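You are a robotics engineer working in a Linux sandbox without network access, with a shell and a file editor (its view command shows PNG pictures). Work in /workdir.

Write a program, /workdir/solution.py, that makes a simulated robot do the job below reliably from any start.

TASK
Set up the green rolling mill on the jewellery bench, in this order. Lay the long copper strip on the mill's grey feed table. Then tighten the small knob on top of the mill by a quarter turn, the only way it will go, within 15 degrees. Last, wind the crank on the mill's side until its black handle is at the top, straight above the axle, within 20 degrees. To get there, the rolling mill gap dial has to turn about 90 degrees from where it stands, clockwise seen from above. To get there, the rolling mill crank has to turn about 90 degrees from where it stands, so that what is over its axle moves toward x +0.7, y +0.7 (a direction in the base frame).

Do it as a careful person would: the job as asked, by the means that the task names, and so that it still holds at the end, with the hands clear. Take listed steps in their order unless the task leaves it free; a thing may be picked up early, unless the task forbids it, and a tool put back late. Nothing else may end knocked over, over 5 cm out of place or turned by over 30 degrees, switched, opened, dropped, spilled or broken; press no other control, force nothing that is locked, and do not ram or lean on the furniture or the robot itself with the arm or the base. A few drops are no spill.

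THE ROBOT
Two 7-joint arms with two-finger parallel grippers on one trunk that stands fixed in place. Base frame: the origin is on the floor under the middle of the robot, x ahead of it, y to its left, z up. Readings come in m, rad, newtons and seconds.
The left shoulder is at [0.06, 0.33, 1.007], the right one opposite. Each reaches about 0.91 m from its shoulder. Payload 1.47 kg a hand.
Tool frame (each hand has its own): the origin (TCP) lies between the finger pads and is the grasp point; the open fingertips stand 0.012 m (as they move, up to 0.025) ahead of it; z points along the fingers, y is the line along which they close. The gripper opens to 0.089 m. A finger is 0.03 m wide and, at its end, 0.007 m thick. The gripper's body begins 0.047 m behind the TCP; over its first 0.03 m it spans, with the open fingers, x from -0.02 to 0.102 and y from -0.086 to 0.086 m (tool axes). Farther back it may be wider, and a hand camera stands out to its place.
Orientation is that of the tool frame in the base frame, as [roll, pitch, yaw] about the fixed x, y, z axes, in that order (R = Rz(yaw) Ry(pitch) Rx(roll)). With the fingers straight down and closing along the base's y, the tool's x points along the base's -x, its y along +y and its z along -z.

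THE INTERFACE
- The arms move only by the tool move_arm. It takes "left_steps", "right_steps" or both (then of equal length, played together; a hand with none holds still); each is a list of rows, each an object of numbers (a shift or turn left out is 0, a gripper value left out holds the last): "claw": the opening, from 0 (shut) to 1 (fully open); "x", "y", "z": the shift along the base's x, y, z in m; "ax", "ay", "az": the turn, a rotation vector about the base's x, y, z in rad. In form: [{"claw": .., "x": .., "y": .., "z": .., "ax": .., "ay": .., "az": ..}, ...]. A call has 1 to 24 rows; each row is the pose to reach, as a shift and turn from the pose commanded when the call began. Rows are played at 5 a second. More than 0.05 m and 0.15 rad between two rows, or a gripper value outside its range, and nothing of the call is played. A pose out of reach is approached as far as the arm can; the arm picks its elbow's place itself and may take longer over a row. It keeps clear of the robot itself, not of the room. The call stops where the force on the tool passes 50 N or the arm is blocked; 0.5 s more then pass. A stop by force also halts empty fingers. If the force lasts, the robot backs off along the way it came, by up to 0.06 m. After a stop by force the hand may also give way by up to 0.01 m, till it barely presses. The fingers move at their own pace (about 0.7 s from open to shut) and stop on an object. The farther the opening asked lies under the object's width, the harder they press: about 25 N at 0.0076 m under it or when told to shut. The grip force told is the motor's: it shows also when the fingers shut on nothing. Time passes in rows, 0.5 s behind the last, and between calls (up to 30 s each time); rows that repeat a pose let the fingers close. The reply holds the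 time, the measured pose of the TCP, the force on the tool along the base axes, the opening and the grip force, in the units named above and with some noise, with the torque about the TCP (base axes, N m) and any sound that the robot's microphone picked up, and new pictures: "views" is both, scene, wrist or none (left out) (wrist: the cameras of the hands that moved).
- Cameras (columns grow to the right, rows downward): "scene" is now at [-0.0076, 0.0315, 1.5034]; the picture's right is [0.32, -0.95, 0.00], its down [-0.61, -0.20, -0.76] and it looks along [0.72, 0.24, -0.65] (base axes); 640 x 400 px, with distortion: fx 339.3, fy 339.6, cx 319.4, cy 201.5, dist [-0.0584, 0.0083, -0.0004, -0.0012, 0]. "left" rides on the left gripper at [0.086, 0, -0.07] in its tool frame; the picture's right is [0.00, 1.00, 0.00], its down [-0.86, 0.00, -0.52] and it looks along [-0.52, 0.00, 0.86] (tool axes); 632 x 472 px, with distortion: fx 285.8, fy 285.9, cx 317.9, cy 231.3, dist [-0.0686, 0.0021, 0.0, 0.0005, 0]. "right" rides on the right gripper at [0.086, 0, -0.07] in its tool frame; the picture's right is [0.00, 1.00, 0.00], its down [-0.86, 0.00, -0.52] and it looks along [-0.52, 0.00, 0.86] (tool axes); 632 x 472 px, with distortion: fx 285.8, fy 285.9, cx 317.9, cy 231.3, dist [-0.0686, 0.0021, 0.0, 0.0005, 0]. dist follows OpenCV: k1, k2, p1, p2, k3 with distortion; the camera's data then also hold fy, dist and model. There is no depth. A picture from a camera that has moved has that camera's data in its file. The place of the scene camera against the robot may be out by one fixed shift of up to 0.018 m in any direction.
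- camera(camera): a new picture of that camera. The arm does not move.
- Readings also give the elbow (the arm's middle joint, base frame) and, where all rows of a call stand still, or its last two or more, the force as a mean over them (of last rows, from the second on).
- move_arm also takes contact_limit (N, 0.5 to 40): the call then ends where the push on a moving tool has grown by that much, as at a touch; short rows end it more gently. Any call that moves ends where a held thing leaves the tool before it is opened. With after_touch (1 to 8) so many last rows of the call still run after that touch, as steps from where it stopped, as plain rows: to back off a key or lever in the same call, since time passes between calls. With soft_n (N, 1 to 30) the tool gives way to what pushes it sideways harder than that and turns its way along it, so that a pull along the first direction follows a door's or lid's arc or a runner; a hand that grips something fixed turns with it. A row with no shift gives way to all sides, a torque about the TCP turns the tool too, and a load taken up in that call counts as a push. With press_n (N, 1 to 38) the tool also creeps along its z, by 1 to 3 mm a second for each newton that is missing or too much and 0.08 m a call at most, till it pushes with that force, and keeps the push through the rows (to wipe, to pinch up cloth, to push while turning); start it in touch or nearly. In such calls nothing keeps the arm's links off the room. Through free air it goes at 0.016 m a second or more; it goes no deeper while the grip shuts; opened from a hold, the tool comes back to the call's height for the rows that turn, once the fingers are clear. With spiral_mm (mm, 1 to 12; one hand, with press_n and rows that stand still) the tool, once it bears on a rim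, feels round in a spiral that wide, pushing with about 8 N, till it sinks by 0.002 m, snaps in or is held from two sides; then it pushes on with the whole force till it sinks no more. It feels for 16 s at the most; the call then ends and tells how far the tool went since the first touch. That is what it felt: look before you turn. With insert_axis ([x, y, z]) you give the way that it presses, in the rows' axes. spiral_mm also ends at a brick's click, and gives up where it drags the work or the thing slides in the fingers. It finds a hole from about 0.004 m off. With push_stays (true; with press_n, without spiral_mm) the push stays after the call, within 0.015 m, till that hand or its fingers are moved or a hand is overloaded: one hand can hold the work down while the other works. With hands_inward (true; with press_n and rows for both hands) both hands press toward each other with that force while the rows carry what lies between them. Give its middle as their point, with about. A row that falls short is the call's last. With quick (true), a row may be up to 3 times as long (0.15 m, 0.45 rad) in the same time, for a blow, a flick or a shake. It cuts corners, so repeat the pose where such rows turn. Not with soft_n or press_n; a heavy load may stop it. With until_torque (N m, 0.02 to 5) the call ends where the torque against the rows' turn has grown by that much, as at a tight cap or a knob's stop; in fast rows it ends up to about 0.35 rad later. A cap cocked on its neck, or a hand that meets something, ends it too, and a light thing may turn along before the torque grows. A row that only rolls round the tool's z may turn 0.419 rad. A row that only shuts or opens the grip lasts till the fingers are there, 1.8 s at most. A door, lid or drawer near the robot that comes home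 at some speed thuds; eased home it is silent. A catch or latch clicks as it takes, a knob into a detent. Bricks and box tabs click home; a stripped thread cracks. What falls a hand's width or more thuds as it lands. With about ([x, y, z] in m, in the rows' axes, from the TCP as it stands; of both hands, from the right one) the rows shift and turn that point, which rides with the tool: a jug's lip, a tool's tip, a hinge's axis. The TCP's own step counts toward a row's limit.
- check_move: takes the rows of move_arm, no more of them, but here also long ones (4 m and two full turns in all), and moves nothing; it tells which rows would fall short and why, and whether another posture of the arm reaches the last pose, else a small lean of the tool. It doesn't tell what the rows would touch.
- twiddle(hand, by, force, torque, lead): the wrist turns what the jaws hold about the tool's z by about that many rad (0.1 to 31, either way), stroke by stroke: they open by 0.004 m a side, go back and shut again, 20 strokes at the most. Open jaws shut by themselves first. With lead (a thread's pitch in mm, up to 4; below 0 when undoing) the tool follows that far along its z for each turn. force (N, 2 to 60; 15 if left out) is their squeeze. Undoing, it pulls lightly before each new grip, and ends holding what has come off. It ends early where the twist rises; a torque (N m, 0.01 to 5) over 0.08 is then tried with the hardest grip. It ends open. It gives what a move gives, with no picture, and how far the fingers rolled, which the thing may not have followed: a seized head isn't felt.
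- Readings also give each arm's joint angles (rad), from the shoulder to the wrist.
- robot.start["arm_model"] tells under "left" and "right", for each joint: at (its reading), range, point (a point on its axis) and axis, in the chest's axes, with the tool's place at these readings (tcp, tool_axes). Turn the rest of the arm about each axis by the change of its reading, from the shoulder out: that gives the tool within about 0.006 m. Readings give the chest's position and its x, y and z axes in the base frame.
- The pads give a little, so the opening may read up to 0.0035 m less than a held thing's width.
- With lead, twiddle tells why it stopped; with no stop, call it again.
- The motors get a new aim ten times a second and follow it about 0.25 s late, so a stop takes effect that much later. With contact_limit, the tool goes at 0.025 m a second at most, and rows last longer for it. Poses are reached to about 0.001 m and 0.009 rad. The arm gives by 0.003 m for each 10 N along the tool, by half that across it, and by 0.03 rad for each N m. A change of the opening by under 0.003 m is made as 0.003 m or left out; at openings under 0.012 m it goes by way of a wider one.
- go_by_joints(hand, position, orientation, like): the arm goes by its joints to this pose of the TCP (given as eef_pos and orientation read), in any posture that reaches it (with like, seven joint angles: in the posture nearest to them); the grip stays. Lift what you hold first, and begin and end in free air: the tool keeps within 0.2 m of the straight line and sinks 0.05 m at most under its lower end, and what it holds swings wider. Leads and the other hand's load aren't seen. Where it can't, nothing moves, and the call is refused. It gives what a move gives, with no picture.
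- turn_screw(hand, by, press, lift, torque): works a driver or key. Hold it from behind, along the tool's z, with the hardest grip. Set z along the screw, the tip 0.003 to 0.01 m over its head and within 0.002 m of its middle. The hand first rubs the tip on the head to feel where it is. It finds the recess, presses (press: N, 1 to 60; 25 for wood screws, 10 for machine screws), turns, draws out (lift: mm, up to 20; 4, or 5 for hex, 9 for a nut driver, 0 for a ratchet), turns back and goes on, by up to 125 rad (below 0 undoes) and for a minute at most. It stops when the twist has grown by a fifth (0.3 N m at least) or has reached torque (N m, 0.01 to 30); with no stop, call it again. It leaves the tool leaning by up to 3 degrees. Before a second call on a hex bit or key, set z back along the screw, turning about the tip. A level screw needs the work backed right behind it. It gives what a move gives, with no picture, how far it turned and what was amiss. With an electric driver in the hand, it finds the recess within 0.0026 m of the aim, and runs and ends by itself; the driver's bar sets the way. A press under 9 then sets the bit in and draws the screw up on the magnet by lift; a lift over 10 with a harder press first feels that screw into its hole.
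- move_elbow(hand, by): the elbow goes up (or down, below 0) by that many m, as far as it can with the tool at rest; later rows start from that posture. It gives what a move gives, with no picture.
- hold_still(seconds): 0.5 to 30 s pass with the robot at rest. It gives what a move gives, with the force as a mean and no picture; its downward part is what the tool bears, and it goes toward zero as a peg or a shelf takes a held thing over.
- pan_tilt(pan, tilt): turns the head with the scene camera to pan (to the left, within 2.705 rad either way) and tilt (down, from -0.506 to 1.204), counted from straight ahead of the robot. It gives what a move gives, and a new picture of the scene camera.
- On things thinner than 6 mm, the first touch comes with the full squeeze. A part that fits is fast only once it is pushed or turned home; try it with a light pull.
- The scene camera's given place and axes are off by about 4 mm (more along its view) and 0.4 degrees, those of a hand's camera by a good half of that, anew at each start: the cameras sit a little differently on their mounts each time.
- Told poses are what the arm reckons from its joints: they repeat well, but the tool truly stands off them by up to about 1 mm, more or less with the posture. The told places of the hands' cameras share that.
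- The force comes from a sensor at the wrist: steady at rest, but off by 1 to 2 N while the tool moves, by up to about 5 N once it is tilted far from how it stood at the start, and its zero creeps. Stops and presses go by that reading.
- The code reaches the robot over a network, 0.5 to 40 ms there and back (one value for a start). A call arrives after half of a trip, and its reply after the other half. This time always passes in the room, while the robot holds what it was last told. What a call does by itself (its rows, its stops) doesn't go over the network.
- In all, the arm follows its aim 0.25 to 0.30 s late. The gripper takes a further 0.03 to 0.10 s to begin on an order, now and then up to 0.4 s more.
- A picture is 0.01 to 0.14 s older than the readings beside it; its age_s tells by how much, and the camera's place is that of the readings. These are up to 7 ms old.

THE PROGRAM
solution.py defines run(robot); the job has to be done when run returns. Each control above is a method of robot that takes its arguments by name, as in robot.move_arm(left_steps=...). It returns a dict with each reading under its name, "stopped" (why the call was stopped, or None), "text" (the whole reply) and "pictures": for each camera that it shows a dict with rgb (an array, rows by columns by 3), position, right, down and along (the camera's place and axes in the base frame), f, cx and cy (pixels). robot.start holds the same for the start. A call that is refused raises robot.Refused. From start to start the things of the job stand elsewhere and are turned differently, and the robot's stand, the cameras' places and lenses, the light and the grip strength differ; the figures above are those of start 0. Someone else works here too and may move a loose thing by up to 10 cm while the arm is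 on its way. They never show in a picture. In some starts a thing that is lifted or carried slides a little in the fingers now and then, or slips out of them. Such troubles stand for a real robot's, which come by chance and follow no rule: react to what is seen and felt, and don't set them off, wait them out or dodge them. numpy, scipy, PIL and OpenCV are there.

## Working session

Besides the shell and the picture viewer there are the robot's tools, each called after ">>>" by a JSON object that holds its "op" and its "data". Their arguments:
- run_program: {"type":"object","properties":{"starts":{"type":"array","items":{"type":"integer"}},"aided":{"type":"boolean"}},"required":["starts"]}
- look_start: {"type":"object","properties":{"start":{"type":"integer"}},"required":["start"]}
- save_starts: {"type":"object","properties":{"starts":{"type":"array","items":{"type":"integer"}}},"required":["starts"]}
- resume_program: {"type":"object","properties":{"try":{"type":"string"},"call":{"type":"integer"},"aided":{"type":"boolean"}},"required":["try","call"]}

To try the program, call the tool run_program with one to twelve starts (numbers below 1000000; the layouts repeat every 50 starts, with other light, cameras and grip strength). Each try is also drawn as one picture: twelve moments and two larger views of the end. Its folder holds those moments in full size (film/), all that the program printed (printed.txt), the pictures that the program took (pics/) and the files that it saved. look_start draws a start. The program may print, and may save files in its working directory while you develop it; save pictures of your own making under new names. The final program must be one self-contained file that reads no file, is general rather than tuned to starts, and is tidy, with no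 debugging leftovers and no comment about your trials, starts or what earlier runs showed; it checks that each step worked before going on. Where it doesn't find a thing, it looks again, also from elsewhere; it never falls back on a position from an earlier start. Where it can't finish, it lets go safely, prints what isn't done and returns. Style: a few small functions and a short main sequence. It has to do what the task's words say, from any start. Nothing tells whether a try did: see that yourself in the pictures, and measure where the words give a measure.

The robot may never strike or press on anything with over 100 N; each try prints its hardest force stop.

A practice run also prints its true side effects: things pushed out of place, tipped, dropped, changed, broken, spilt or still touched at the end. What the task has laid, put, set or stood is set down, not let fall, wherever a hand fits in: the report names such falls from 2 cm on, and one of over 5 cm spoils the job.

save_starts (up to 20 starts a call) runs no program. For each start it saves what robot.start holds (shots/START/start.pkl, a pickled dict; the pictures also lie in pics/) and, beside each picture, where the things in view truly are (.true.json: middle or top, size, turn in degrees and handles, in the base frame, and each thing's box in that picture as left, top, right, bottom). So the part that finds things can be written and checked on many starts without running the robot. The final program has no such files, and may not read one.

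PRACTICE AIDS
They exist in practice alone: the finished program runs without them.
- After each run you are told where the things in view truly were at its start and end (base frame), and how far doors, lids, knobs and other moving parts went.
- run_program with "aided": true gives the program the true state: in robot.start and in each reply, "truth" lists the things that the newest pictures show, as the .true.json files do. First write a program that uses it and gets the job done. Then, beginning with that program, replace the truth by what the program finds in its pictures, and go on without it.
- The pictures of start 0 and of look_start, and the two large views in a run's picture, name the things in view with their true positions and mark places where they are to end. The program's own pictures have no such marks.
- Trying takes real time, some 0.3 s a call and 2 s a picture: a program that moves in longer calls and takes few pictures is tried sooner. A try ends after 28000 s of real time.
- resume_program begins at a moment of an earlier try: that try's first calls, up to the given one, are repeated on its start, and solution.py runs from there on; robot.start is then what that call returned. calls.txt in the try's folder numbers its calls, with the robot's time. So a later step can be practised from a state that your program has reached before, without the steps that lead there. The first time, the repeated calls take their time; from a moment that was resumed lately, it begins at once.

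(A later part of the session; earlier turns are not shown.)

>>> {"op": "run_program", "data": {"starts": [1,2,3,4,6,7,8,9,10,12], "aided": true}}

```text
start 1: the program ran to its end; ended at 174 s after 139 calls; force stops 0; side effects: none; picture: runs/016_start1/film.png
truly, at the start (base frame, m): copper strip middle [0.23, 0.636, 0.861], turned 4.0 degrees; rolling mill feed table top [0.576, 0.194, 0.945], turned -45.0 degrees; rolling mill gap dial middle [0.622, 0.24, 1.047], turned to 0.0 degrees (shut 0.0, open 210.0); rolling mill crank middle [0.698, 0.121, 0.922], turned to 90.0 degrees (shut 0.0, open 360.0)
truly, at the end (base frame, m): copper strip middle [0.574, 0.19, 0.946], turned -47.0 degrees; rolling mill feed table top [0.576, 0.194, 0.945], turned -45.0 degrees; rolling mill gap dial middle [0.622, 0.24, 1.047], turned to 90.2 degrees (shut 0.0, open 210.0); rolling mill crank middle [0.719, 0.143, 0.953], turned to 178.6 degrees (shut 0.0, open 360.0); steel bench block middle [0.347, 0.672, 0.875], turned -45.0 degrees; thread tension dial middle [0.171, -0.878, 0.998], turned to 90.0 degrees (shut 0.0, open 180.0); brass blank middle [0.41, 0.594, 0.861], turned 45.0 degrees; nylon jaw pliers middle [0.392, 0.413, 0.865], turned 57.0 degrees; resin pendant middle [0.446, 0.53, 0.863], turned -45.0 degrees
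truly, parts that move: rolling mill gap dial turns from 0 (shut) to 210 (open) degrees: 0 at the start, 0 to 90.2 on the way, 90.2 at the end; rolling mill crank turns from 0 (shut) to 360 (open) degrees: 90 at the start, 89.7 to 178.6 on the way, 178.6 at the end; upper roller bearings slides from 0 (shut) to 1 (open) mm: -0.2 at the start, -0.2 to 0.1 on the way, 0.1 at the end; upper mill roller turns from 0 (shut) to 360 (open) degrees: 30 at the start, 29.9 to 59.5 on the way, 59.5 at the end; lower mill roller turns from 0 (shut) to 360 (open) degrees: -30 at the start, -59.5 to -29.9 on the way, -59.5 at the end; nylon jaw pliers jaw turns from 0 (shut) to 24 (open) degrees: 0 at the start, 0 to 0 on the way, 0 at the end; bangle drawer slides from 0 (shut) to 332 (open) mm: 0 at the start, 0 to 0 on the way, 0 at the end; work lamp switch slides from 0 (shut) to 2 (open) mm: -0 at the start, -0 to -0 on the way, -0 at the end
DONE

start 2: the program ran to its end; ended at 218 s after 177 calls; force stops 0; side effects: none; picture: runs/016_start2/film.png
truly, at the start (base frame, m): copper strip middle [0.256, 0.523, 0.861], turned -2.0 degrees; rolling mill feed table top [0.611, 0.229, 0.945], turned -45.0 degrees; rolling mill gap dial middle [0.658, 0.276, 1.047], turned to 0.0 degrees (shut 0.0, open 210.0); rolling mill crank middle [0.733, 0.157, 0.922], turned to 90.0 degrees (shut 0.0, open 360.0)
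truly, at the end (base frame, m): copper strip middle [0.609, 0.227, 0.946], turned -44.0 degrees; rolling mill feed table top [0.611, 0.229, 0.945], turned -45.0 degrees; rolling mill gap dial middle [0.658, 0.276, 1.047], turned to 88.4 degrees (shut 0.0, open 210.0); rolling mill crank middle [0.754, 0.178, 0.953], turned to 178.9 degrees (shut 0.0, open 360.0); thread tension dial middle [0.206, -0.843, 0.998], turned to 90.0 degrees (shut 0.0, open 180.0); sewing machine start button middle [0.21, -0.847, 0.95], slid to -0.0 (shut 0.0, open 0.002); steel bench block middle [0.382, 0.707, 0.875], turned -45.0 degrees; nylon jaw pliers middle [0.428, 0.449, 0.865], turned 57.0 degrees
truly, parts that move: rolling mill gap dial turns from 0 (shut) to 210 (open) degrees: 0 at the start, 0 to 88.4 on the way, 88.4 at the end; rolling mill crank turns from 0 (shut) to 360 (open) degrees: 90 at the start, 90 to 178.9 on the way, 178.9 at the end; upper roller bearings slides from 0 (shut) to 1 (open) mm: -0.2 at the start, -0.2 to 0.1 on the way, 0.1 at the end; upper mill roller turns from 0 (shut) to 360 (open) degrees: 30 at the start, 30 to 59.6 on the way, 59.6 at the end; lower mill roller turns from 0 (shut) to 360 (open) degrees: -30 at the start, -59.6 to -30 on the way, -59.6 at the end; nylon jaw pliers jaw turns from 0 (shut) to 24 (open) degrees: 0 at the start, 0 to 0 on the way, 0 at the end; bangle drawer slides from 0 (shut) to 332 (open) mm: 0 at the start, 0 to 0 on the way, 0 at the end; work lamp switch slides from 0 (shut) to 2 (open) mm: -0 at the start, -0 to -0 on the way, -0 at the end
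DONE

start 3: the program ran to its end; ended at 183 s after 151 calls; force stops 0; side effects: none; picture: runs/016_start3/film.png
truly, at the start (base frame, m): copper strip middle [0.693, 0.124, 0.861], turned 81.0 degrees; rolling mill feed table top [0.594, -0.27, 0.945], turned -90.0 degrees; rolling mill gap dial middle [0.66, -0.27, 1.047], turned to 0.0 degrees (shut 0.0, open 210.0); rolling mill crank middle [0.629, -0.407, 0.922], turned to 90.0 degrees (shut 0.0, open 360.0)
truly, at the end (base frame, m): copper strip middle [0.593, -0.268, 0.946], turned 90.0 degrees; rolling mill feed table top [0.594, -0.27, 0.945], turned -90.0 degrees; rolling mill gap dial middle [0.66, -0.27, 1.047], turned to 89.7 degrees (shut 0.0, open 210.0); rolling mill crank middle [0.66, -0.407, 0.953], turned to 179.6 degrees (shut 0.0, open 360.0)
truly, parts that move: rolling mill gap dial turns from 0 (shut) to 210 (open) degrees: 0 at the start, 0 to 89.7 on the way, 89.7 at the end; rolling mill crank turns from 0 (shut) to 360 (open) degrees: 90 at the start, 89.9 to 179.6 on the way, 179.6 at the end; upper roller bearings slides from 0 (shut) to 1 (open) mm: -0.2 at the start, -0.2 to 0.1 on the way, 0.1 at the end; upper mill roller turns from 0 (shut) to 360 (open) degrees: 30 at the start, 30 to 59.9 on the way, 59.9 at the end; lower mill roller turns from 0 (shut) to 360 (open) degrees: -30 at the start, -59.9 to -30 on the way, -59.9 at the end; nylon jaw pliers jaw turns from 0 (shut) to 24 (open) degrees: 0 at the start, 0 to 0 on the way, 0 at the end; bangle drawer slides from 0 (shut) to 332 (open) mm: 0 at the start, 0 to 0 on the way, 0 at the end; coil winder crank turns from 0 (shut) to 360 (open) degrees: -0 at the start, -0 to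 -0 on the way, -0 at the end
DONE

start 4: the program ran to its end; ended at 168 s after 139 calls; force stops 0; side effects: none; picture: runs/016_start4/film.png
truly, at the start (base frame, m): copper strip middle [0.279, 0.426, 0.861], turned 11.0 degrees; rolling mill feed table top [0.576, 0.194, 0.945], turned -45.0 degrees; rolling mill gap dial middle [0.622, 0.24, 1.047], turned to 0.0 degrees (shut 0.0, open 210.0); rolling mill crank middle [0.698, 0.121, 0.922], turned to 90.0 degrees (shut 0.0, open 360.0)
truly, at the end (base frame, m): copper strip middle [0.574, 0.192, 0.946], turned -46.0 degrees; rolling mill feed table top [0.576, 0.194, 0.945], turned -45.0 degrees; rolling mill gap dial middle [0.622, 0.24, 1.047], turned to 89.6 degrees (shut 0.0, open 210.0); rolling mill crank middle [0.719, 0.143, 0.953], turned to 178.9 degrees (shut 0.0, open 360.0); steel bench block middle [0.347, 0.672, 0.875], turned -45.0 degrees; thread tension dial middle [0.171, -0.878, 0.998], turned to 90.0 degrees (shut 0.0, open 180.0); brass blank middle [0.41, 0.594, 0.861], turned 45.0 degrees; nylon jaw pliers middle [0.392, 0.413, 0.865], turned 57.0 degrees; resin pendant middle [0.446, 0.53, 0.863], turned -45.0 degrees
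truly, parts that move: rolling mill gap dial turns from 0 (shut) to 210 (open) degrees: 0 at the start, 0 to 89.6 on the way, 89.6 at the end; rolling mill crank turns from 0 (shut) to 360 (open) degrees: 90 at the start, 89.5 to 178.9 on the way, 178.9 at the end; upper roller bearings slides from 0 (shut) to 1 (open) mm: -0.2 at the start, -0.2 to 0.1 on the way, 0.1 at the end; upper mill roller turns from 0 (shut) to 360 (open) degrees: 30 at the start, 29.8 to 59.6 on the way, 59.6 at the end; lower mill roller turns from 0 (shut) to 360 (open) degrees: -30 at the start, -59.6 to -29.8 on the way, -59.6 at the end; nylon jaw pliers jaw turns from 0 (shut) to 24 (open) degrees: 0 at the start, 0 to 0 on the way, 0 at the end; bangle drawer slides from 0 (shut) to 332 (open) mm: 0 at the start, 0 to 0 on the way, 0 at the end; coil winder crank turns from 0 (shut) to 360 (open) degrees: -0 at the start, -0 to -0 on the way, -0 at the end
DONE

start 6: the program ran to its end; ended at 180 s after 139 calls; force stops 0; side effects: none; picture: runs/016_start6/film.png
truly, at the start (base frame, m): copper strip middle [0.348, 0.725, 0.861], turned -59.0 degrees; rolling mill feed table top [0.682, 0.229, 0.945], turned -45.0 degrees; rolling mill gap dial middle [0.728, 0.276, 1.047], turned to 0.0 degrees (shut 0.0, open 210.0); rolling mill crank middle [0.804, 0.157, 0.922], turned to 90.0 degrees (shut 0.0, open 360.0)
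truly, at the end (base frame, m): copper strip middle [0.681, 0.224, 0.946], turned -45.0 degrees; rolling mill feed table top [0.682, 0.229, 0.945], turned -45.0 degrees; rolling mill gap dial middle [0.728, 0.276, 1.047], turned to 89.5 degrees (shut 0.0, open 210.0); rolling mill crank middle [0.825, 0.179, 0.953], turned to 180.0 degrees (shut 0.0, open 360.0); thread tension dial middle [0.277, -0.842, 0.998], turned to 90.0 degrees (shut 0.0, open 180.0); sewing machine start button middle [0.281, -0.847, 0.95], slid to -0.0 (shut 0.0, open 0.002)
truly, parts that move: rolling mill gap dial turns from 0 (shut) to 210 (open) degrees: 0 at the start, 0 to 89.5 on the way, 89.5 at the end; rolling mill crank turns from 0 (shut) to 360 (open) degrees: 90 at the start, 89.9 to 180 on the way, 180 at the end; upper roller bearings slides from 0 (shut) to 1 (open) mm: -0.2 at the start, -0.2 to 0.1 on the way, 0.1 at the end; upper mill roller turns from 0 (shut) to 360 (open) degrees: 30 at the start, 30 to 60 on the way, 60 at the end; lower mill roller turns from 0 (shut) to 360 (open) degrees: -30 at the start, -60 to -30 on the way, -60 at the end; nylon jaw pliers jaw turns from 0 (shut) to 24 (open) degrees: 0 at the start, 0 to 0 on the way, 0 at the end; bangle drawer slides from 0 (shut) to 332 (open) mm: 0 at the start, 0 to 0 on the way, 0 at the end; work lamp switch slides from 0 (shut) to 2 (open) mm: -0 at the start, -0 to -0 on the way, -0 at the end
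DONE

start 7: the program ran to its end; ended at 172 s after 139 calls; force stops 0; side effects: none; picture: runs/016_start7/film.png
truly, at the start (base frame, m): copper strip middle [0.359, 0.641, 0.861], turned -167.0 degrees; rolling mill feed table top [0.646, 0.264, 0.945], turned -45.0 degrees; rolling mill gap dial middle [0.693, 0.311, 1.047], turned to 0.0 degrees (shut 0.0, open 210.0); rolling mill crank middle [0.768, 0.192, 0.922], turned to 90.0 degrees (shut 0.0, open 360.0)
truly, at the end (base frame, m): copper strip middle [0.643, 0.26, 0.946], turned 133.0 degrees; rolling mill feed table top [0.646, 0.264, 0.945], turned -45.0 degrees; rolling mill gap dial middle [0.693, 0.311, 1.047], turned to 90.2 degrees (shut 0.0, open 210.0); rolling mill crank middle [0.789, 0.213, 0.953], turned to 177.8 degrees (shut 0.0, open 360.0); thread tension dial middle [0.241, -0.807, 0.998], turned to 90.0 degrees (shut 0.0, open 180.0); sewing machine start button middle [0.246, -0.811, 0.95], slid to -0.0 (shut 0.0, open 0.002)
truly, parts that move: rolling mill gap dial turns from 0 (shut) to 210 (open) degrees: 0 at the start, 0 to 90.2 on the way, 90.2 at the end; rolling mill crank turns from 0 (shut) to 360 (open) degrees: 90 at the start, 89.7 to 177.8 on the way, 177.8 at the end; upper roller bearings slides from 0 (shut) to 1 (open) mm: -0.2 at the start, -0.2 to -0.2 on the way, -0.2 at the end; upper mill roller turns from 0 (shut) to 360 (open) degrees: 30 at the start, 29.9 to 59.3 on the way, 59.3 at the end; lower mill roller turns from 0 (shut) to 360 (open) degrees: -30 at the start, -59.3 to -29.9 on the way, -59.3 at the end; nylon jaw pliers jaw turns from 0 (shut) to 24 (open) degrees: 0 at the start, 0 to 0 on the way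, 0 at the end; bangle drawer slides from 0 (shut) to 332 (open) mm: 0 at the start, 0 to 0 on the way, 0 at the end; work lamp switch slides from 0 (shut) to 2 (open) mm: -0 at the start, -0 to -0 on the way, -0 at the end
DONE

start 8: the program ran to its end; ended at 150 s after 119 calls; force stops 0; side effects: none; picture: runs/016_start8/film.png
truly, at the start (base frame, m): copper strip middle [0.4, 0.608, 0.861], turned 160.0 degrees; rolling mill feed table top [0.646, 0.264, 0.945], turned -45.0 degrees; rolling mill gap dial middle [0.693, 0.311, 1.047], turned to 0.0 degrees (shut 0.0, open 210.0); rolling mill crank middle [0.768, 0.192, 0.922], turned to 90.0 degrees (shut 0.0, open 360.0)
truly, at the end (base frame, m): copper strip middle [0.645, 0.261, 0.946], turned 129.0 degrees; rolling mill feed table top [0.646, 0.264, 0.945], turned -45.0 degrees; rolling mill gap dial middle [0.693, 0.311, 1.047], turned to 90.5 degrees (shut 0.0, open 210.0); rolling mill crank middle [0.79, 0.213, 0.953], turned to 178.7 degrees (shut 0.0, open 360.0); thread tension dial middle [0.241, -0.807, 0.998], turned to 90.0 degrees (shut 0.0, open 180.0); sewing machine start button middle [0.246, -0.811, 0.95], slid to -0.0 (shut 0.0, open 0.002)
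truly, parts that move: rolling mill gap dial turns from 0 (shut) to 210 (open) degrees: 0 at the start, 0 to 90.5 on the way, 90.5 at the end; rolling mill crank turns from 0 (shut) to 360 (open) degrees: 90 at the start, 89.6 to 178.7 on the way, 178.7 at the end; upper roller bearings slides from 0 (shut) to 1 (open) mm: -0.2 at the start, -0.2 to 0.1 on the way, 0.1 at the end; upper mill roller turns from 0 (shut) to 360 (open) degrees: 30 at the start, 29.9 to 59.6 on the way, 59.6 at the end; lower mill roller turns from 0 (shut) to 360 (open) degrees: -30 at the start, -59.6 to -29.9 on the way, -59.6 at the end; nylon jaw pliers jaw turns from 0 (shut) to 24 (open) degrees: 0 at the start, 0 to 0 on the way, 0 at the end; bangle drawer slides from 0 (shut) to 332 (open) mm: 0 at the start, 0 to 0 on the way, 0 at the end; work lamp switch slides from 0 (shut) to 2 (open) mm: -0 at the start, -0 to -0 on the way, -0 at the end
DONE

start 9: the program ran to its end; ended at 149 s after 119 calls; force stops 0; side effects: none; picture: runs/016_start9/film.png
truly, at the start (base frame, m): copper strip middle [0.392, 0.536, 0.861], turned 154.0 degrees; rolling mill feed table top [0.646, 0.194, 0.945], turned -45.0 degrees; rolling mill gap dial middle [0.693, 0.24, 1.047], turned to 0.0 degrees (shut 0.0, open 210.0); rolling mill crank middle [0.768, 0.121, 0.922], turned to 90.0 degrees (shut 0.0, open 360.0)
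truly, at the end (base frame, m): copper strip middle [0.645, 0.19, 0.946], turned 133.0 degrees; rolling mill feed table top [0.646, 0.194, 0.945], turned -45.0 degrees; rolling mill gap dial middle [0.693, 0.24, 1.047], turned to 87.9 degrees (shut 0.0, open 210.0); rolling mill crank middle [0.79, 0.143, 0.953], turned to 178.8 degrees (shut 0.0, open 360.0); thread tension dial middle [0.241, -0.878, 0.998], turned to 90.0 degrees (shut 0.0, open 180.0); steel bench block middle [0.417, 0.672, 0.875], turned -45.0 degrees; sewing machine start button middle [0.246, -0.882, 0.95], slid to -0.0 (shut 0.0, open 0.002)
truly, parts that move: rolling mill gap dial turns from 0 (shut) to 210 (open) degrees: 0 at the start, 0 to 87.9 on the way, 87.9 at the end; rolling mill crank turns from 0 (shut) to 360 (open) degrees: 90 at the start, 90 to 178.8 on the way, 178.8 at the end; upper roller bearings slides from 0 (shut) to 1 (open) mm: -0.2 at the start, -0.2 to 0.1 on the way, 0.1 at the end; upper mill roller turns from 0 (shut) to 360 (open) degrees: 30 at the start, 30 to 59.6 on the way, 59.6 at the end; lower mill roller turns from 0 (shut) to 360 (open) degrees: -30 at the start, -59.6 to -30 on the way, -59.6 at the end; nylon jaw pliers jaw turns from 0 (shut) to 24 (open) degrees: 0 at the start, 0 to 0 on the way, 0 at the end; work lamp switch slides from 0 (shut) to 2 (open) mm: -0 at the start, -0 to -0 on the way, -0 at the end; wire drawer slides from 0 (shut) to 332 (open) mm: 0 at the start, 0 to 0 on the way, 0 at the end
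DONE

start 10: the program ran to its end; ended at 184 s after 149 calls; force stops 0; side effects: none; picture: runs/016_start10/film.png
truly, at the start (base frame, m): copper strip middle [0.344, 0.413, 0.861], turned 33.0 degrees; rolling mill feed table top [0.646, 0.194, 0.945], turned -45.0 degrees; rolling mill gap dial middle [0.693, 0.24, 1.047], turned to 0.0 degrees (shut 0.0, open 210.0); rolling mill crank middle [0.768, 0.121, 0.922], turned to 90.0 degrees (shut 0.0, open 360.0)
truly, at the end (base frame, m): copper strip middle [0.646, 0.191, 0.946], turned -45.0 degrees; rolling mill feed table top [0.646, 0.194, 0.945], turned -45.0 degrees; rolling mill gap dial middle [0.693, 0.24, 1.047], turned to 88.7 degrees (shut 0.0, open 210.0); rolling mill crank middle [0.789, 0.143, 0.953], turned to 178.3 degrees (shut 0.0, open 360.0); thread tension dial middle [0.241, -0.878, 0.998], turned to 90.0 degrees (shut 0.0, open 180.0); steel bench block middle [0.417, 0.672, 0.875], turned -45.0 degrees; chasing hammer middle [0.163, 0.767, 0.873], turned 133.0 degrees; sewing machine start button middle [0.246, -0.882, 0.95], slid to -0.0 (shut 0.0, open 0.002)
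truly, parts that move: rolling mill gap dial turns from 0 (shut) to 210 (open) degrees: 0 at the start, 0 to 88.7 on the way, 88.7 at the end; rolling mill crank turns from 0 (shut) to 360 (open) degrees: 90 at the start, 89.9 to 178.3 on the way, 178.3 at the end; upper roller bearings slides from 0 (shut) to 1 (open) mm: -0.2 at the start, -0.2 to -0.2 on the way, -0.2 at the end; upper mill roller turns from 0 (shut) to 360 (open) degrees: 30 at the start, 30 to 59.4 on the way, 59.4 at the end; lower mill roller turns from 0 (shut) to 360 (open) degrees: -30 at the start, -59.4 to -30 on the way, -59.4 at the end; nylon jaw pliers jaw turns from 0 (shut) to 24 (open) degrees: 0 at the start, 0 to 0 on the way, 0 at the end; bangle drawer slides from 0 (shut) to 332 (open) mm: 0 at the start, 0 to 0 on the way, 0 at the end; work lamp switch slides from 0 (shut) to 2 (open) mm: -0 at the start, -0 to -0 on the way, -0 at the end
DONE

start 12: the program ran to its end; ended at 167 s after 131 calls; force stops 0; side effects: none; picture: runs/016_start12/film.png
truly, at the start (base frame, m): copper strip middle [0.546, 0.216, 0.861], turned -106.0 degrees; rolling mill feed table top [0.544, -0.32, 0.945], turned -90.0 degrees; rolling mill gap dial middle [0.61, -0.32, 1.047], turned to 0.0 degrees (shut 0.0, open 210.0); rolling mill crank middle [0.579, -0.457, 0.922], turned to 90.0 degrees (shut 0.0, open 360.0)
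truly, at the end (base frame, m): copper strip middle [0.542, -0.319, 0.946], turned -93.0 degrees; rolling mill feed table top [0.544, -0.32, 0.945], turned -90.0 degrees; rolling mill gap dial middle [0.61, -0.32, 1.047], turned to 90.2 degrees (shut 0.0, open 210.0); rolling mill crank middle [0.609, -0.457, 0.953], turned to 177.5 degrees (shut 0.0, open 360.0)
truly, parts that move: rolling mill gap dial turns from 0 (shut) to 210 (open) degrees: 0 at the start, 0 to 90.2 on the way, 90.2 at the end; rolling mill crank turns from 0 (shut) to 360 (open) degrees: 90 at the start, 90 to 177.5 on the way, 177.5 at the end; upper roller bearings slides from 0 (shut) to 1 (open) mm: -0.2 at the start, -0.2 to 0.1 on the way, 0.1 at the end; upper mill roller turns from 0 (shut) to 360 (open) degrees: 30 at the start, 30 to 59.2 on the way, 59.2 at the end; lower mill roller turns from 0 (shut) to 360 (open) degrees: -30 at the start, -59.2 to -30 on the way, -59.2 at the end; nylon jaw pliers jaw turns from 0 (shut) to 24 (open) degrees: 0 at the start, 0 to 0 on the way, 0 at the end; bangle drawer slides from 0 (shut) to 332 (open) mm: 0 at the start, 0 to 0 on the way, 0 at the end; work lamp switch slides from 0 (shut) to 2 (open) mm: -0 at the start, -0 to -0 on the way, -0 at the end
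DONE
```

```bash
cd /workdir && for d in runs/016_*; do echo "$d: drags $(grep -c slid $d/log.txt) surveys $(grep -c survey $d/log.txt) watch $(grep -c watch $d/log.txt) table $(grep -c table $d/log.txt) ridge $(grep -c ridge $d/log.txt) crank $(grep -c ' crank ' $d/log.txt) stop $(grep -c STOP $d/log.txt) sound $(grep -c SOUND $d/log.txt)"; done; grep -h "SOUND\|STOP" runs/016_*/log.txt | cut -c1-170 | head -20; cat runs/016_start2/log.txt | cut -c1-150 | head -70
```

```text
runs/016_start1: drags 6 surveys 1 watch 1 table 2 ridge 2 crank 2 stop 0 sound 0
runs/016_start10: drags 7 surveys 1 watch 1 table 2 ridge 2 crank 2 stop 0 sound 0
runs/016_start12: drags 5 surveys 1 watch 1 table 2 ridge 2 crank 2 stop 0 sound 0
runs/016_start2: drags 8 surveys 2 watch 2 table 2 ridge 2 crank 2 stop 0 sound 0
runs/016_start3: drags 7 surveys 1 watch 1 table 2 ridge 2 crank 2 stop 0 sound 0
runs/016_start4: drags 6 surveys 1 watch 1 table 2 ridge 2 crank 2 stop 0 sound 0
runs/016_start6: drags 6 surveys 1 watch 1 table 2 ridge 2 crank 2 stop 0 sound 0
runs/016_start7: drags 6 surveys 1 watch 1 table 2 ridge 2 crank 2 stop 0 sound 0
runs/016_start8: drags 4 surveys 1 watch 1 table 2 ridge 2 crank 2 stop 0 sound 0
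runs/016_start9: drags 4 surveys 1 watch 1 table 2 ridge 2 crank 2 stop 0 sound 0
10 15.5 mill [0.6582 0.2758 0.86  ] 45.20 [-1.5  1.2  0.8]
13 18.0 survey (458 -106 42) sc 0.78/0.79 -0.1382 TRUE (460 -108 43) h 1 tilt 0
15 21.2 hover (460 -106 42) sc 0.86/0.87 TRUE (460 -108 43) h 1 tilt 0
17 22.5 hover (460 -106 42) sc 0.85/0.87 TRUE (460 -108 43) h 1 tilt 0
17 22.5 plan [335.  -83.2] 0.032
20 27.1 touch left tip [460.0, -105.4, -0.9] F [0.1, 0.0, 0.6] w 0.0528 q [-0.61, -0.58, -0.17, 2.81, -0.12, 0.91, -0.73]
22 31.1 slid left tip [334.9, -82.3, -1.1] F [-2.6, 1.6, 7.0] w 0.0538 q [-0.23, -0.37, -0.15, 2.66, -0.08, 0.85, -1.29]
25 33.0 hover (342 -78 -6) sc 0.85/0.85 TRUE (342 -79 -6) h 1 tilt 0
27 34.3 hover (342 -78 -6) sc 0.84/0.84 TRUE (342 -79 -6) h 1 tilt 0
27 34.3 plan [325.  -83.2] 0.06
30 38.7 touch left tip [339.6, -60.4, 1.1] F [-0.5, 0.1, 0.8] w 0.0 q [-0.24, -0.31, -0.18, 2.61, -0.08, 0.84, -1.25]
32 41.4 slid left tip [338.9, -108.3, 1.1] F [0.7, 1.6, 4.3] w 0.0 q [-0.23, -0.48, -0.14, 2.74, -0.08, 0.88, -1.19]
35 43.3 hover (341 -121 -4) sc 0.60/0.87 TRUE (342 -120 -5) h 1 tilt 0
37 44.6 hover (341 -121 -6) sc 0.60/0.87 TRUE (342 -120 -5) h 1 tilt 0
37 44.6 plan [325.  -83.2] 0.017
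40 48.4 touch left tip [339.2, -103.5, 1.0] F [-0.4, 0.1, 0.7] w 0.0 q [-0.22, -0.46, -0.15, 2.73, -0.09, 0.88, -1.18]
42 50.3 slid left tip [338.6, -108.1, 1.2] F [0.2, 1.5, 4.9] w 0.0 q [-0.22, -0.48, -0.15, 2.74, -0.09, 0.88, -1.19]
45 52.2 hover (341 -124 -6) sc 0.57/0.87 TRUE (341 -124 -6) h 1 tilt 0
47 53.5 hover (341 -124 -6) sc 0.57/0.87 TRUE (341 -124 -6) h 1 tilt 0
47 53.5 plan [325.  -83.2] 0.014
50 57.8 touch left tip [339.3, -107.4, 1.2] F [-0.3, 0.1, 0.0] w 0.0 q [-0.2, -0.48, -0.17, 2.73, -0.09, 0.89, -1.18]
52 59.7 slid left tip [338.7, -109.5, 1.2] F [0.0, 0.9, 3.4] w 0.0 q [-0.2, -0.49, -0.16, 2.74, -0.1, 0.88, -1.17]
55 61.6 hover (339 -124 -6) sc 0.56/0.85 TRUE (340 -125 -6) h 1 tilt 0
57 62.9 hover (340 -125 -6) sc 0.56/0.87 TRUE (340 -125 -6) h 1 tilt 0
57 62.9 plan [325.  -83.2] 0.013
63 76.2 edge right tip [354.7, -151.9, 1.6] F [-1.9, -2.1, 2.5] w 0.0269 q [0.57, 1.08, 0.72, 1.49, 2.02, 0.69, 1.79] [ 346.2 -139.6    1.6]
65 77.8 watch (364 -55 -6) sc 0.77/0.81 TRUE (363 -59 -6) h 1 tilt 0
71 87.4 survey (362 -57 -6) sc 0.71/0.71 -0.1383 TRUE (363 -59 -6) h 1 tilt 0
73 90.4 hover (362 -57 -6) sc 0.83/0.83 TRUE (363 -59 -6) h 1 tilt 0
75 91.7 hover (363 -57 -6) sc 0.83/0.83 TRUE (363 -59 -6) h 1 tilt 0
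75 91.7 plan [325.  -83.3] 0.081
78 95.4 touch left tip [363.0, -57.1, -0.8] F [-0.4, -0.1, 0.9] w 0.0528 q [-0.3, -0.33, -0.19, 2.62, -0.08, 0.84, -1.31]
80 97.9 slid left tip [325.2, -81.4, -1.2] F [-0.7, 2.4, 6.8] w 0.0538 q [-0.27, -0.36, -0.09, 2.66, -0.04, 0.83, -1.09]
83 99.8 hover (327 -78 0) sc 0.86/0.86 TRUE (328 -79 1) h 1 tilt 0
85 101.2 hover (327 -78 0) sc 0.85/0.85 TRUE (328 -79 1) h 1 tilt 0
85 101.2 plan [320.  -83.3] 0.06
88 105.0 touch left tip [327.2, -61.3, 1.3] F [-0.3, -0.1, 0.2] w 0.0 q [-0.26, -0.29, -0.13, 2.59, -0.05, 0.84, -1.13]
90 107.7 slid left tip [326.8, -108.9, 0.8] F [0.9, 1.2, 4.7] w 0.0 q [-0.24, -0.46, -0.09, 2.73, -0.06, 0.87, -1.07]
93 109.8 hover (326 -119 0) sc 0.64/0.89 TRUE (326 -119 1) h 1 tilt 0
95 111.1 hover (326 -118 0) sc 0.64/0.87 TRUE (326 -119 1) h 1 tilt 0
95 111.1 plan [320.  -83.3] 0.02
98 115.0 touch left tip [326.3, -101.3, 1.3] F [-0.5, 0.0, 0.8] w 0.0 q [-0.22, -0.44, -0.12, 2.71, -0.06, 0.86, -1.07]
100 116.9 slid left tip [325.3, -108.2, 1.1] F [1.1, 0.9, 4.4] w 0.0 q [-0.22, -0.46, -0.1, 2.72, -0.06, 0.87, -1.06]
103 118.8 hover (325 -125 2) sc 0.56/0.87 TRUE (325 -125 1) h 1 tilt 0
105 120.1 hover (325 -125 0) sc 0.56/0.88 TRUE (325 -125 1) h 1 tilt 0
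105 120.1 plan [320.  -83.3] 0.013
111 132.8 edge right tip [337.0, -152.1, 1.9] F [-1.9, -1.4, 2.8] w 0.0269 q [0.54, 1.05, 0.7, 1.53, 2.01, 0.72, 1.8] [ 328.3 -139.8    1.9]
113 133.6 watch (326 -124 0) sc 0.54/0.83 TRUE (325 -125 1) h 1 tilt 0
114 135.2 grip right tip [337.1, -153.9, 2.0] F [-1.9, -1.2, 2.7] w 0.0013 q [0.54, 1.05, 0.7, 1.54, 2.02, 0.72, 1.8]
117 137.1 held (327 -95 0) sc 0.54/0.60 right tip [336.7, -126.1, 39.5] F [-1.9, -1.3, 2.2] w 0.0013 q [0.57, 1.03, 0.7, 1.43, 1.93, 0.67, 1.94] TRUE 
118 139.7 carry right tip [157.9, -127.1, 40.0] F [-1.5, -0.9, 2.5] w 0.0013 q [0.28, 0.94, 0.62, 1.58, 1.67, 0.9, 2.14]
119 141.0 carry right tip [109.7, -142.1, 98.2] F [-2.2, -1.2, 2.2] w 0.0013 q [0.16, 0.78, 0.62, 1.67, 1.62, 0.96, 2.25]
120 142.4 carry right tip [10.7, -142.1, 97.8] F [-1.8, -1.1, 2.7] w 0.0013 q [0.07, 0.82, 0.54, 1.57, 1.48, 1.11, 2.37]
124 144.6 edge right tip [10.9, -132.9, 88.3] F [-2.6, -2.5, 2.7] w 0.0013 q [0.09, 0.86, 0.53, 1.52, 1.47, 1.1, 2.37] [   2.4 -120.5   88.3]
126 146.4 down right tip [11.2, -134.4, 85.4] F [-1.8, -1.1, 3.2] w 0.0013 q [0.08, 0.87, 0.53, 1.53, 1.47, 1.11, 2.36]
133 159.6 table (-1 -107 2) sc 0.52/0.80 TRUE (-0 -105 1) h 86 tilt 0
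136 163.7 touch left tip [-1.5, -107.5, 88.1] F [-1.1, -0.1, 0.5] w 0.0 q [0.48, 0.1, -0.08, 1.99, -0.51, 0.94, -0.09]
138 166.2 slid left tip [-1.1, -70.3, 87.6] F [-1.8, -1.7, 4.1] w 0.0 q [0.44, 0.14, -0.1, 1.95, -0.49, 0.91, -0.17]
141 168.3 table (0 -69 0) sc 0.70/0.70 TRUE (1 -69 1) h 86 tilt 0
144 172.7 ridge 2.0 7.1761
147 176.3 dialgrip left tip [0.1, -0.3, 193.7] F [-2.5, 1.1, 2.2] w 0.0077 q [0.33, 0.3, -0.18, 1.41, -0.18, 1.3, 1.0]
148 177.7 dial left tip [-0.1, -0.4, 193.9] F [-4.8, 0.1, 3.1] w 0.0067 q [0.24, 0.21, -0.13, 1.54, -0.09, 1.15, 0.47]
149 179.2 dial left tip [-0.1, -0.4, 193.6] F [-4.7, -0.8, 5.9] w 0.0067 q [0.15, 0.19, -0.08, 1.57, 0.06, 1.12, -0.17]
150 180.8 dial left tip [0.1, -0.5, 193.6] F [-5.8, -0.5, 7.0] w 0.0067 q [0.04, 0.25, -0.03, 1.48, 0.19, 1.23, -0.78]
154 186.3 ridge -90.0 6.9608
158 188.5 crank -91.0 0.9454
162 196.0 crankgrip left tip [-164.9, -32.6, 48.6] F [-1.7, -0.3, -0.6] w 0.0227 q [0.38, 0.55, 0.02, 1.64, -1.12, 0.63, 0.33]
164 198.3 wind left tip [-164.8, -33.8, 56.0] F [-5.4, -1.0, -6.4] w 0.025 q [0.38, 0.54, 0.03, 1.63, -1.1, 0.65, 0.29]
165 199.5 wind left tip [-167.7, -30.1, 74.5] F [-5.6, -3.9, -4.1] w 0.025 q [0.36, 0.52, 0.04, 1.62, -1.07, 0.65, 0.26]
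166 200.6 wind left tip [-167.1, -21.4, 82.3] F [-5.6, -5.8, -3.4] w 0.025 q [0.35, 0.52, 0.04, 1.6, -1.06, 0.65, 0.24]
```

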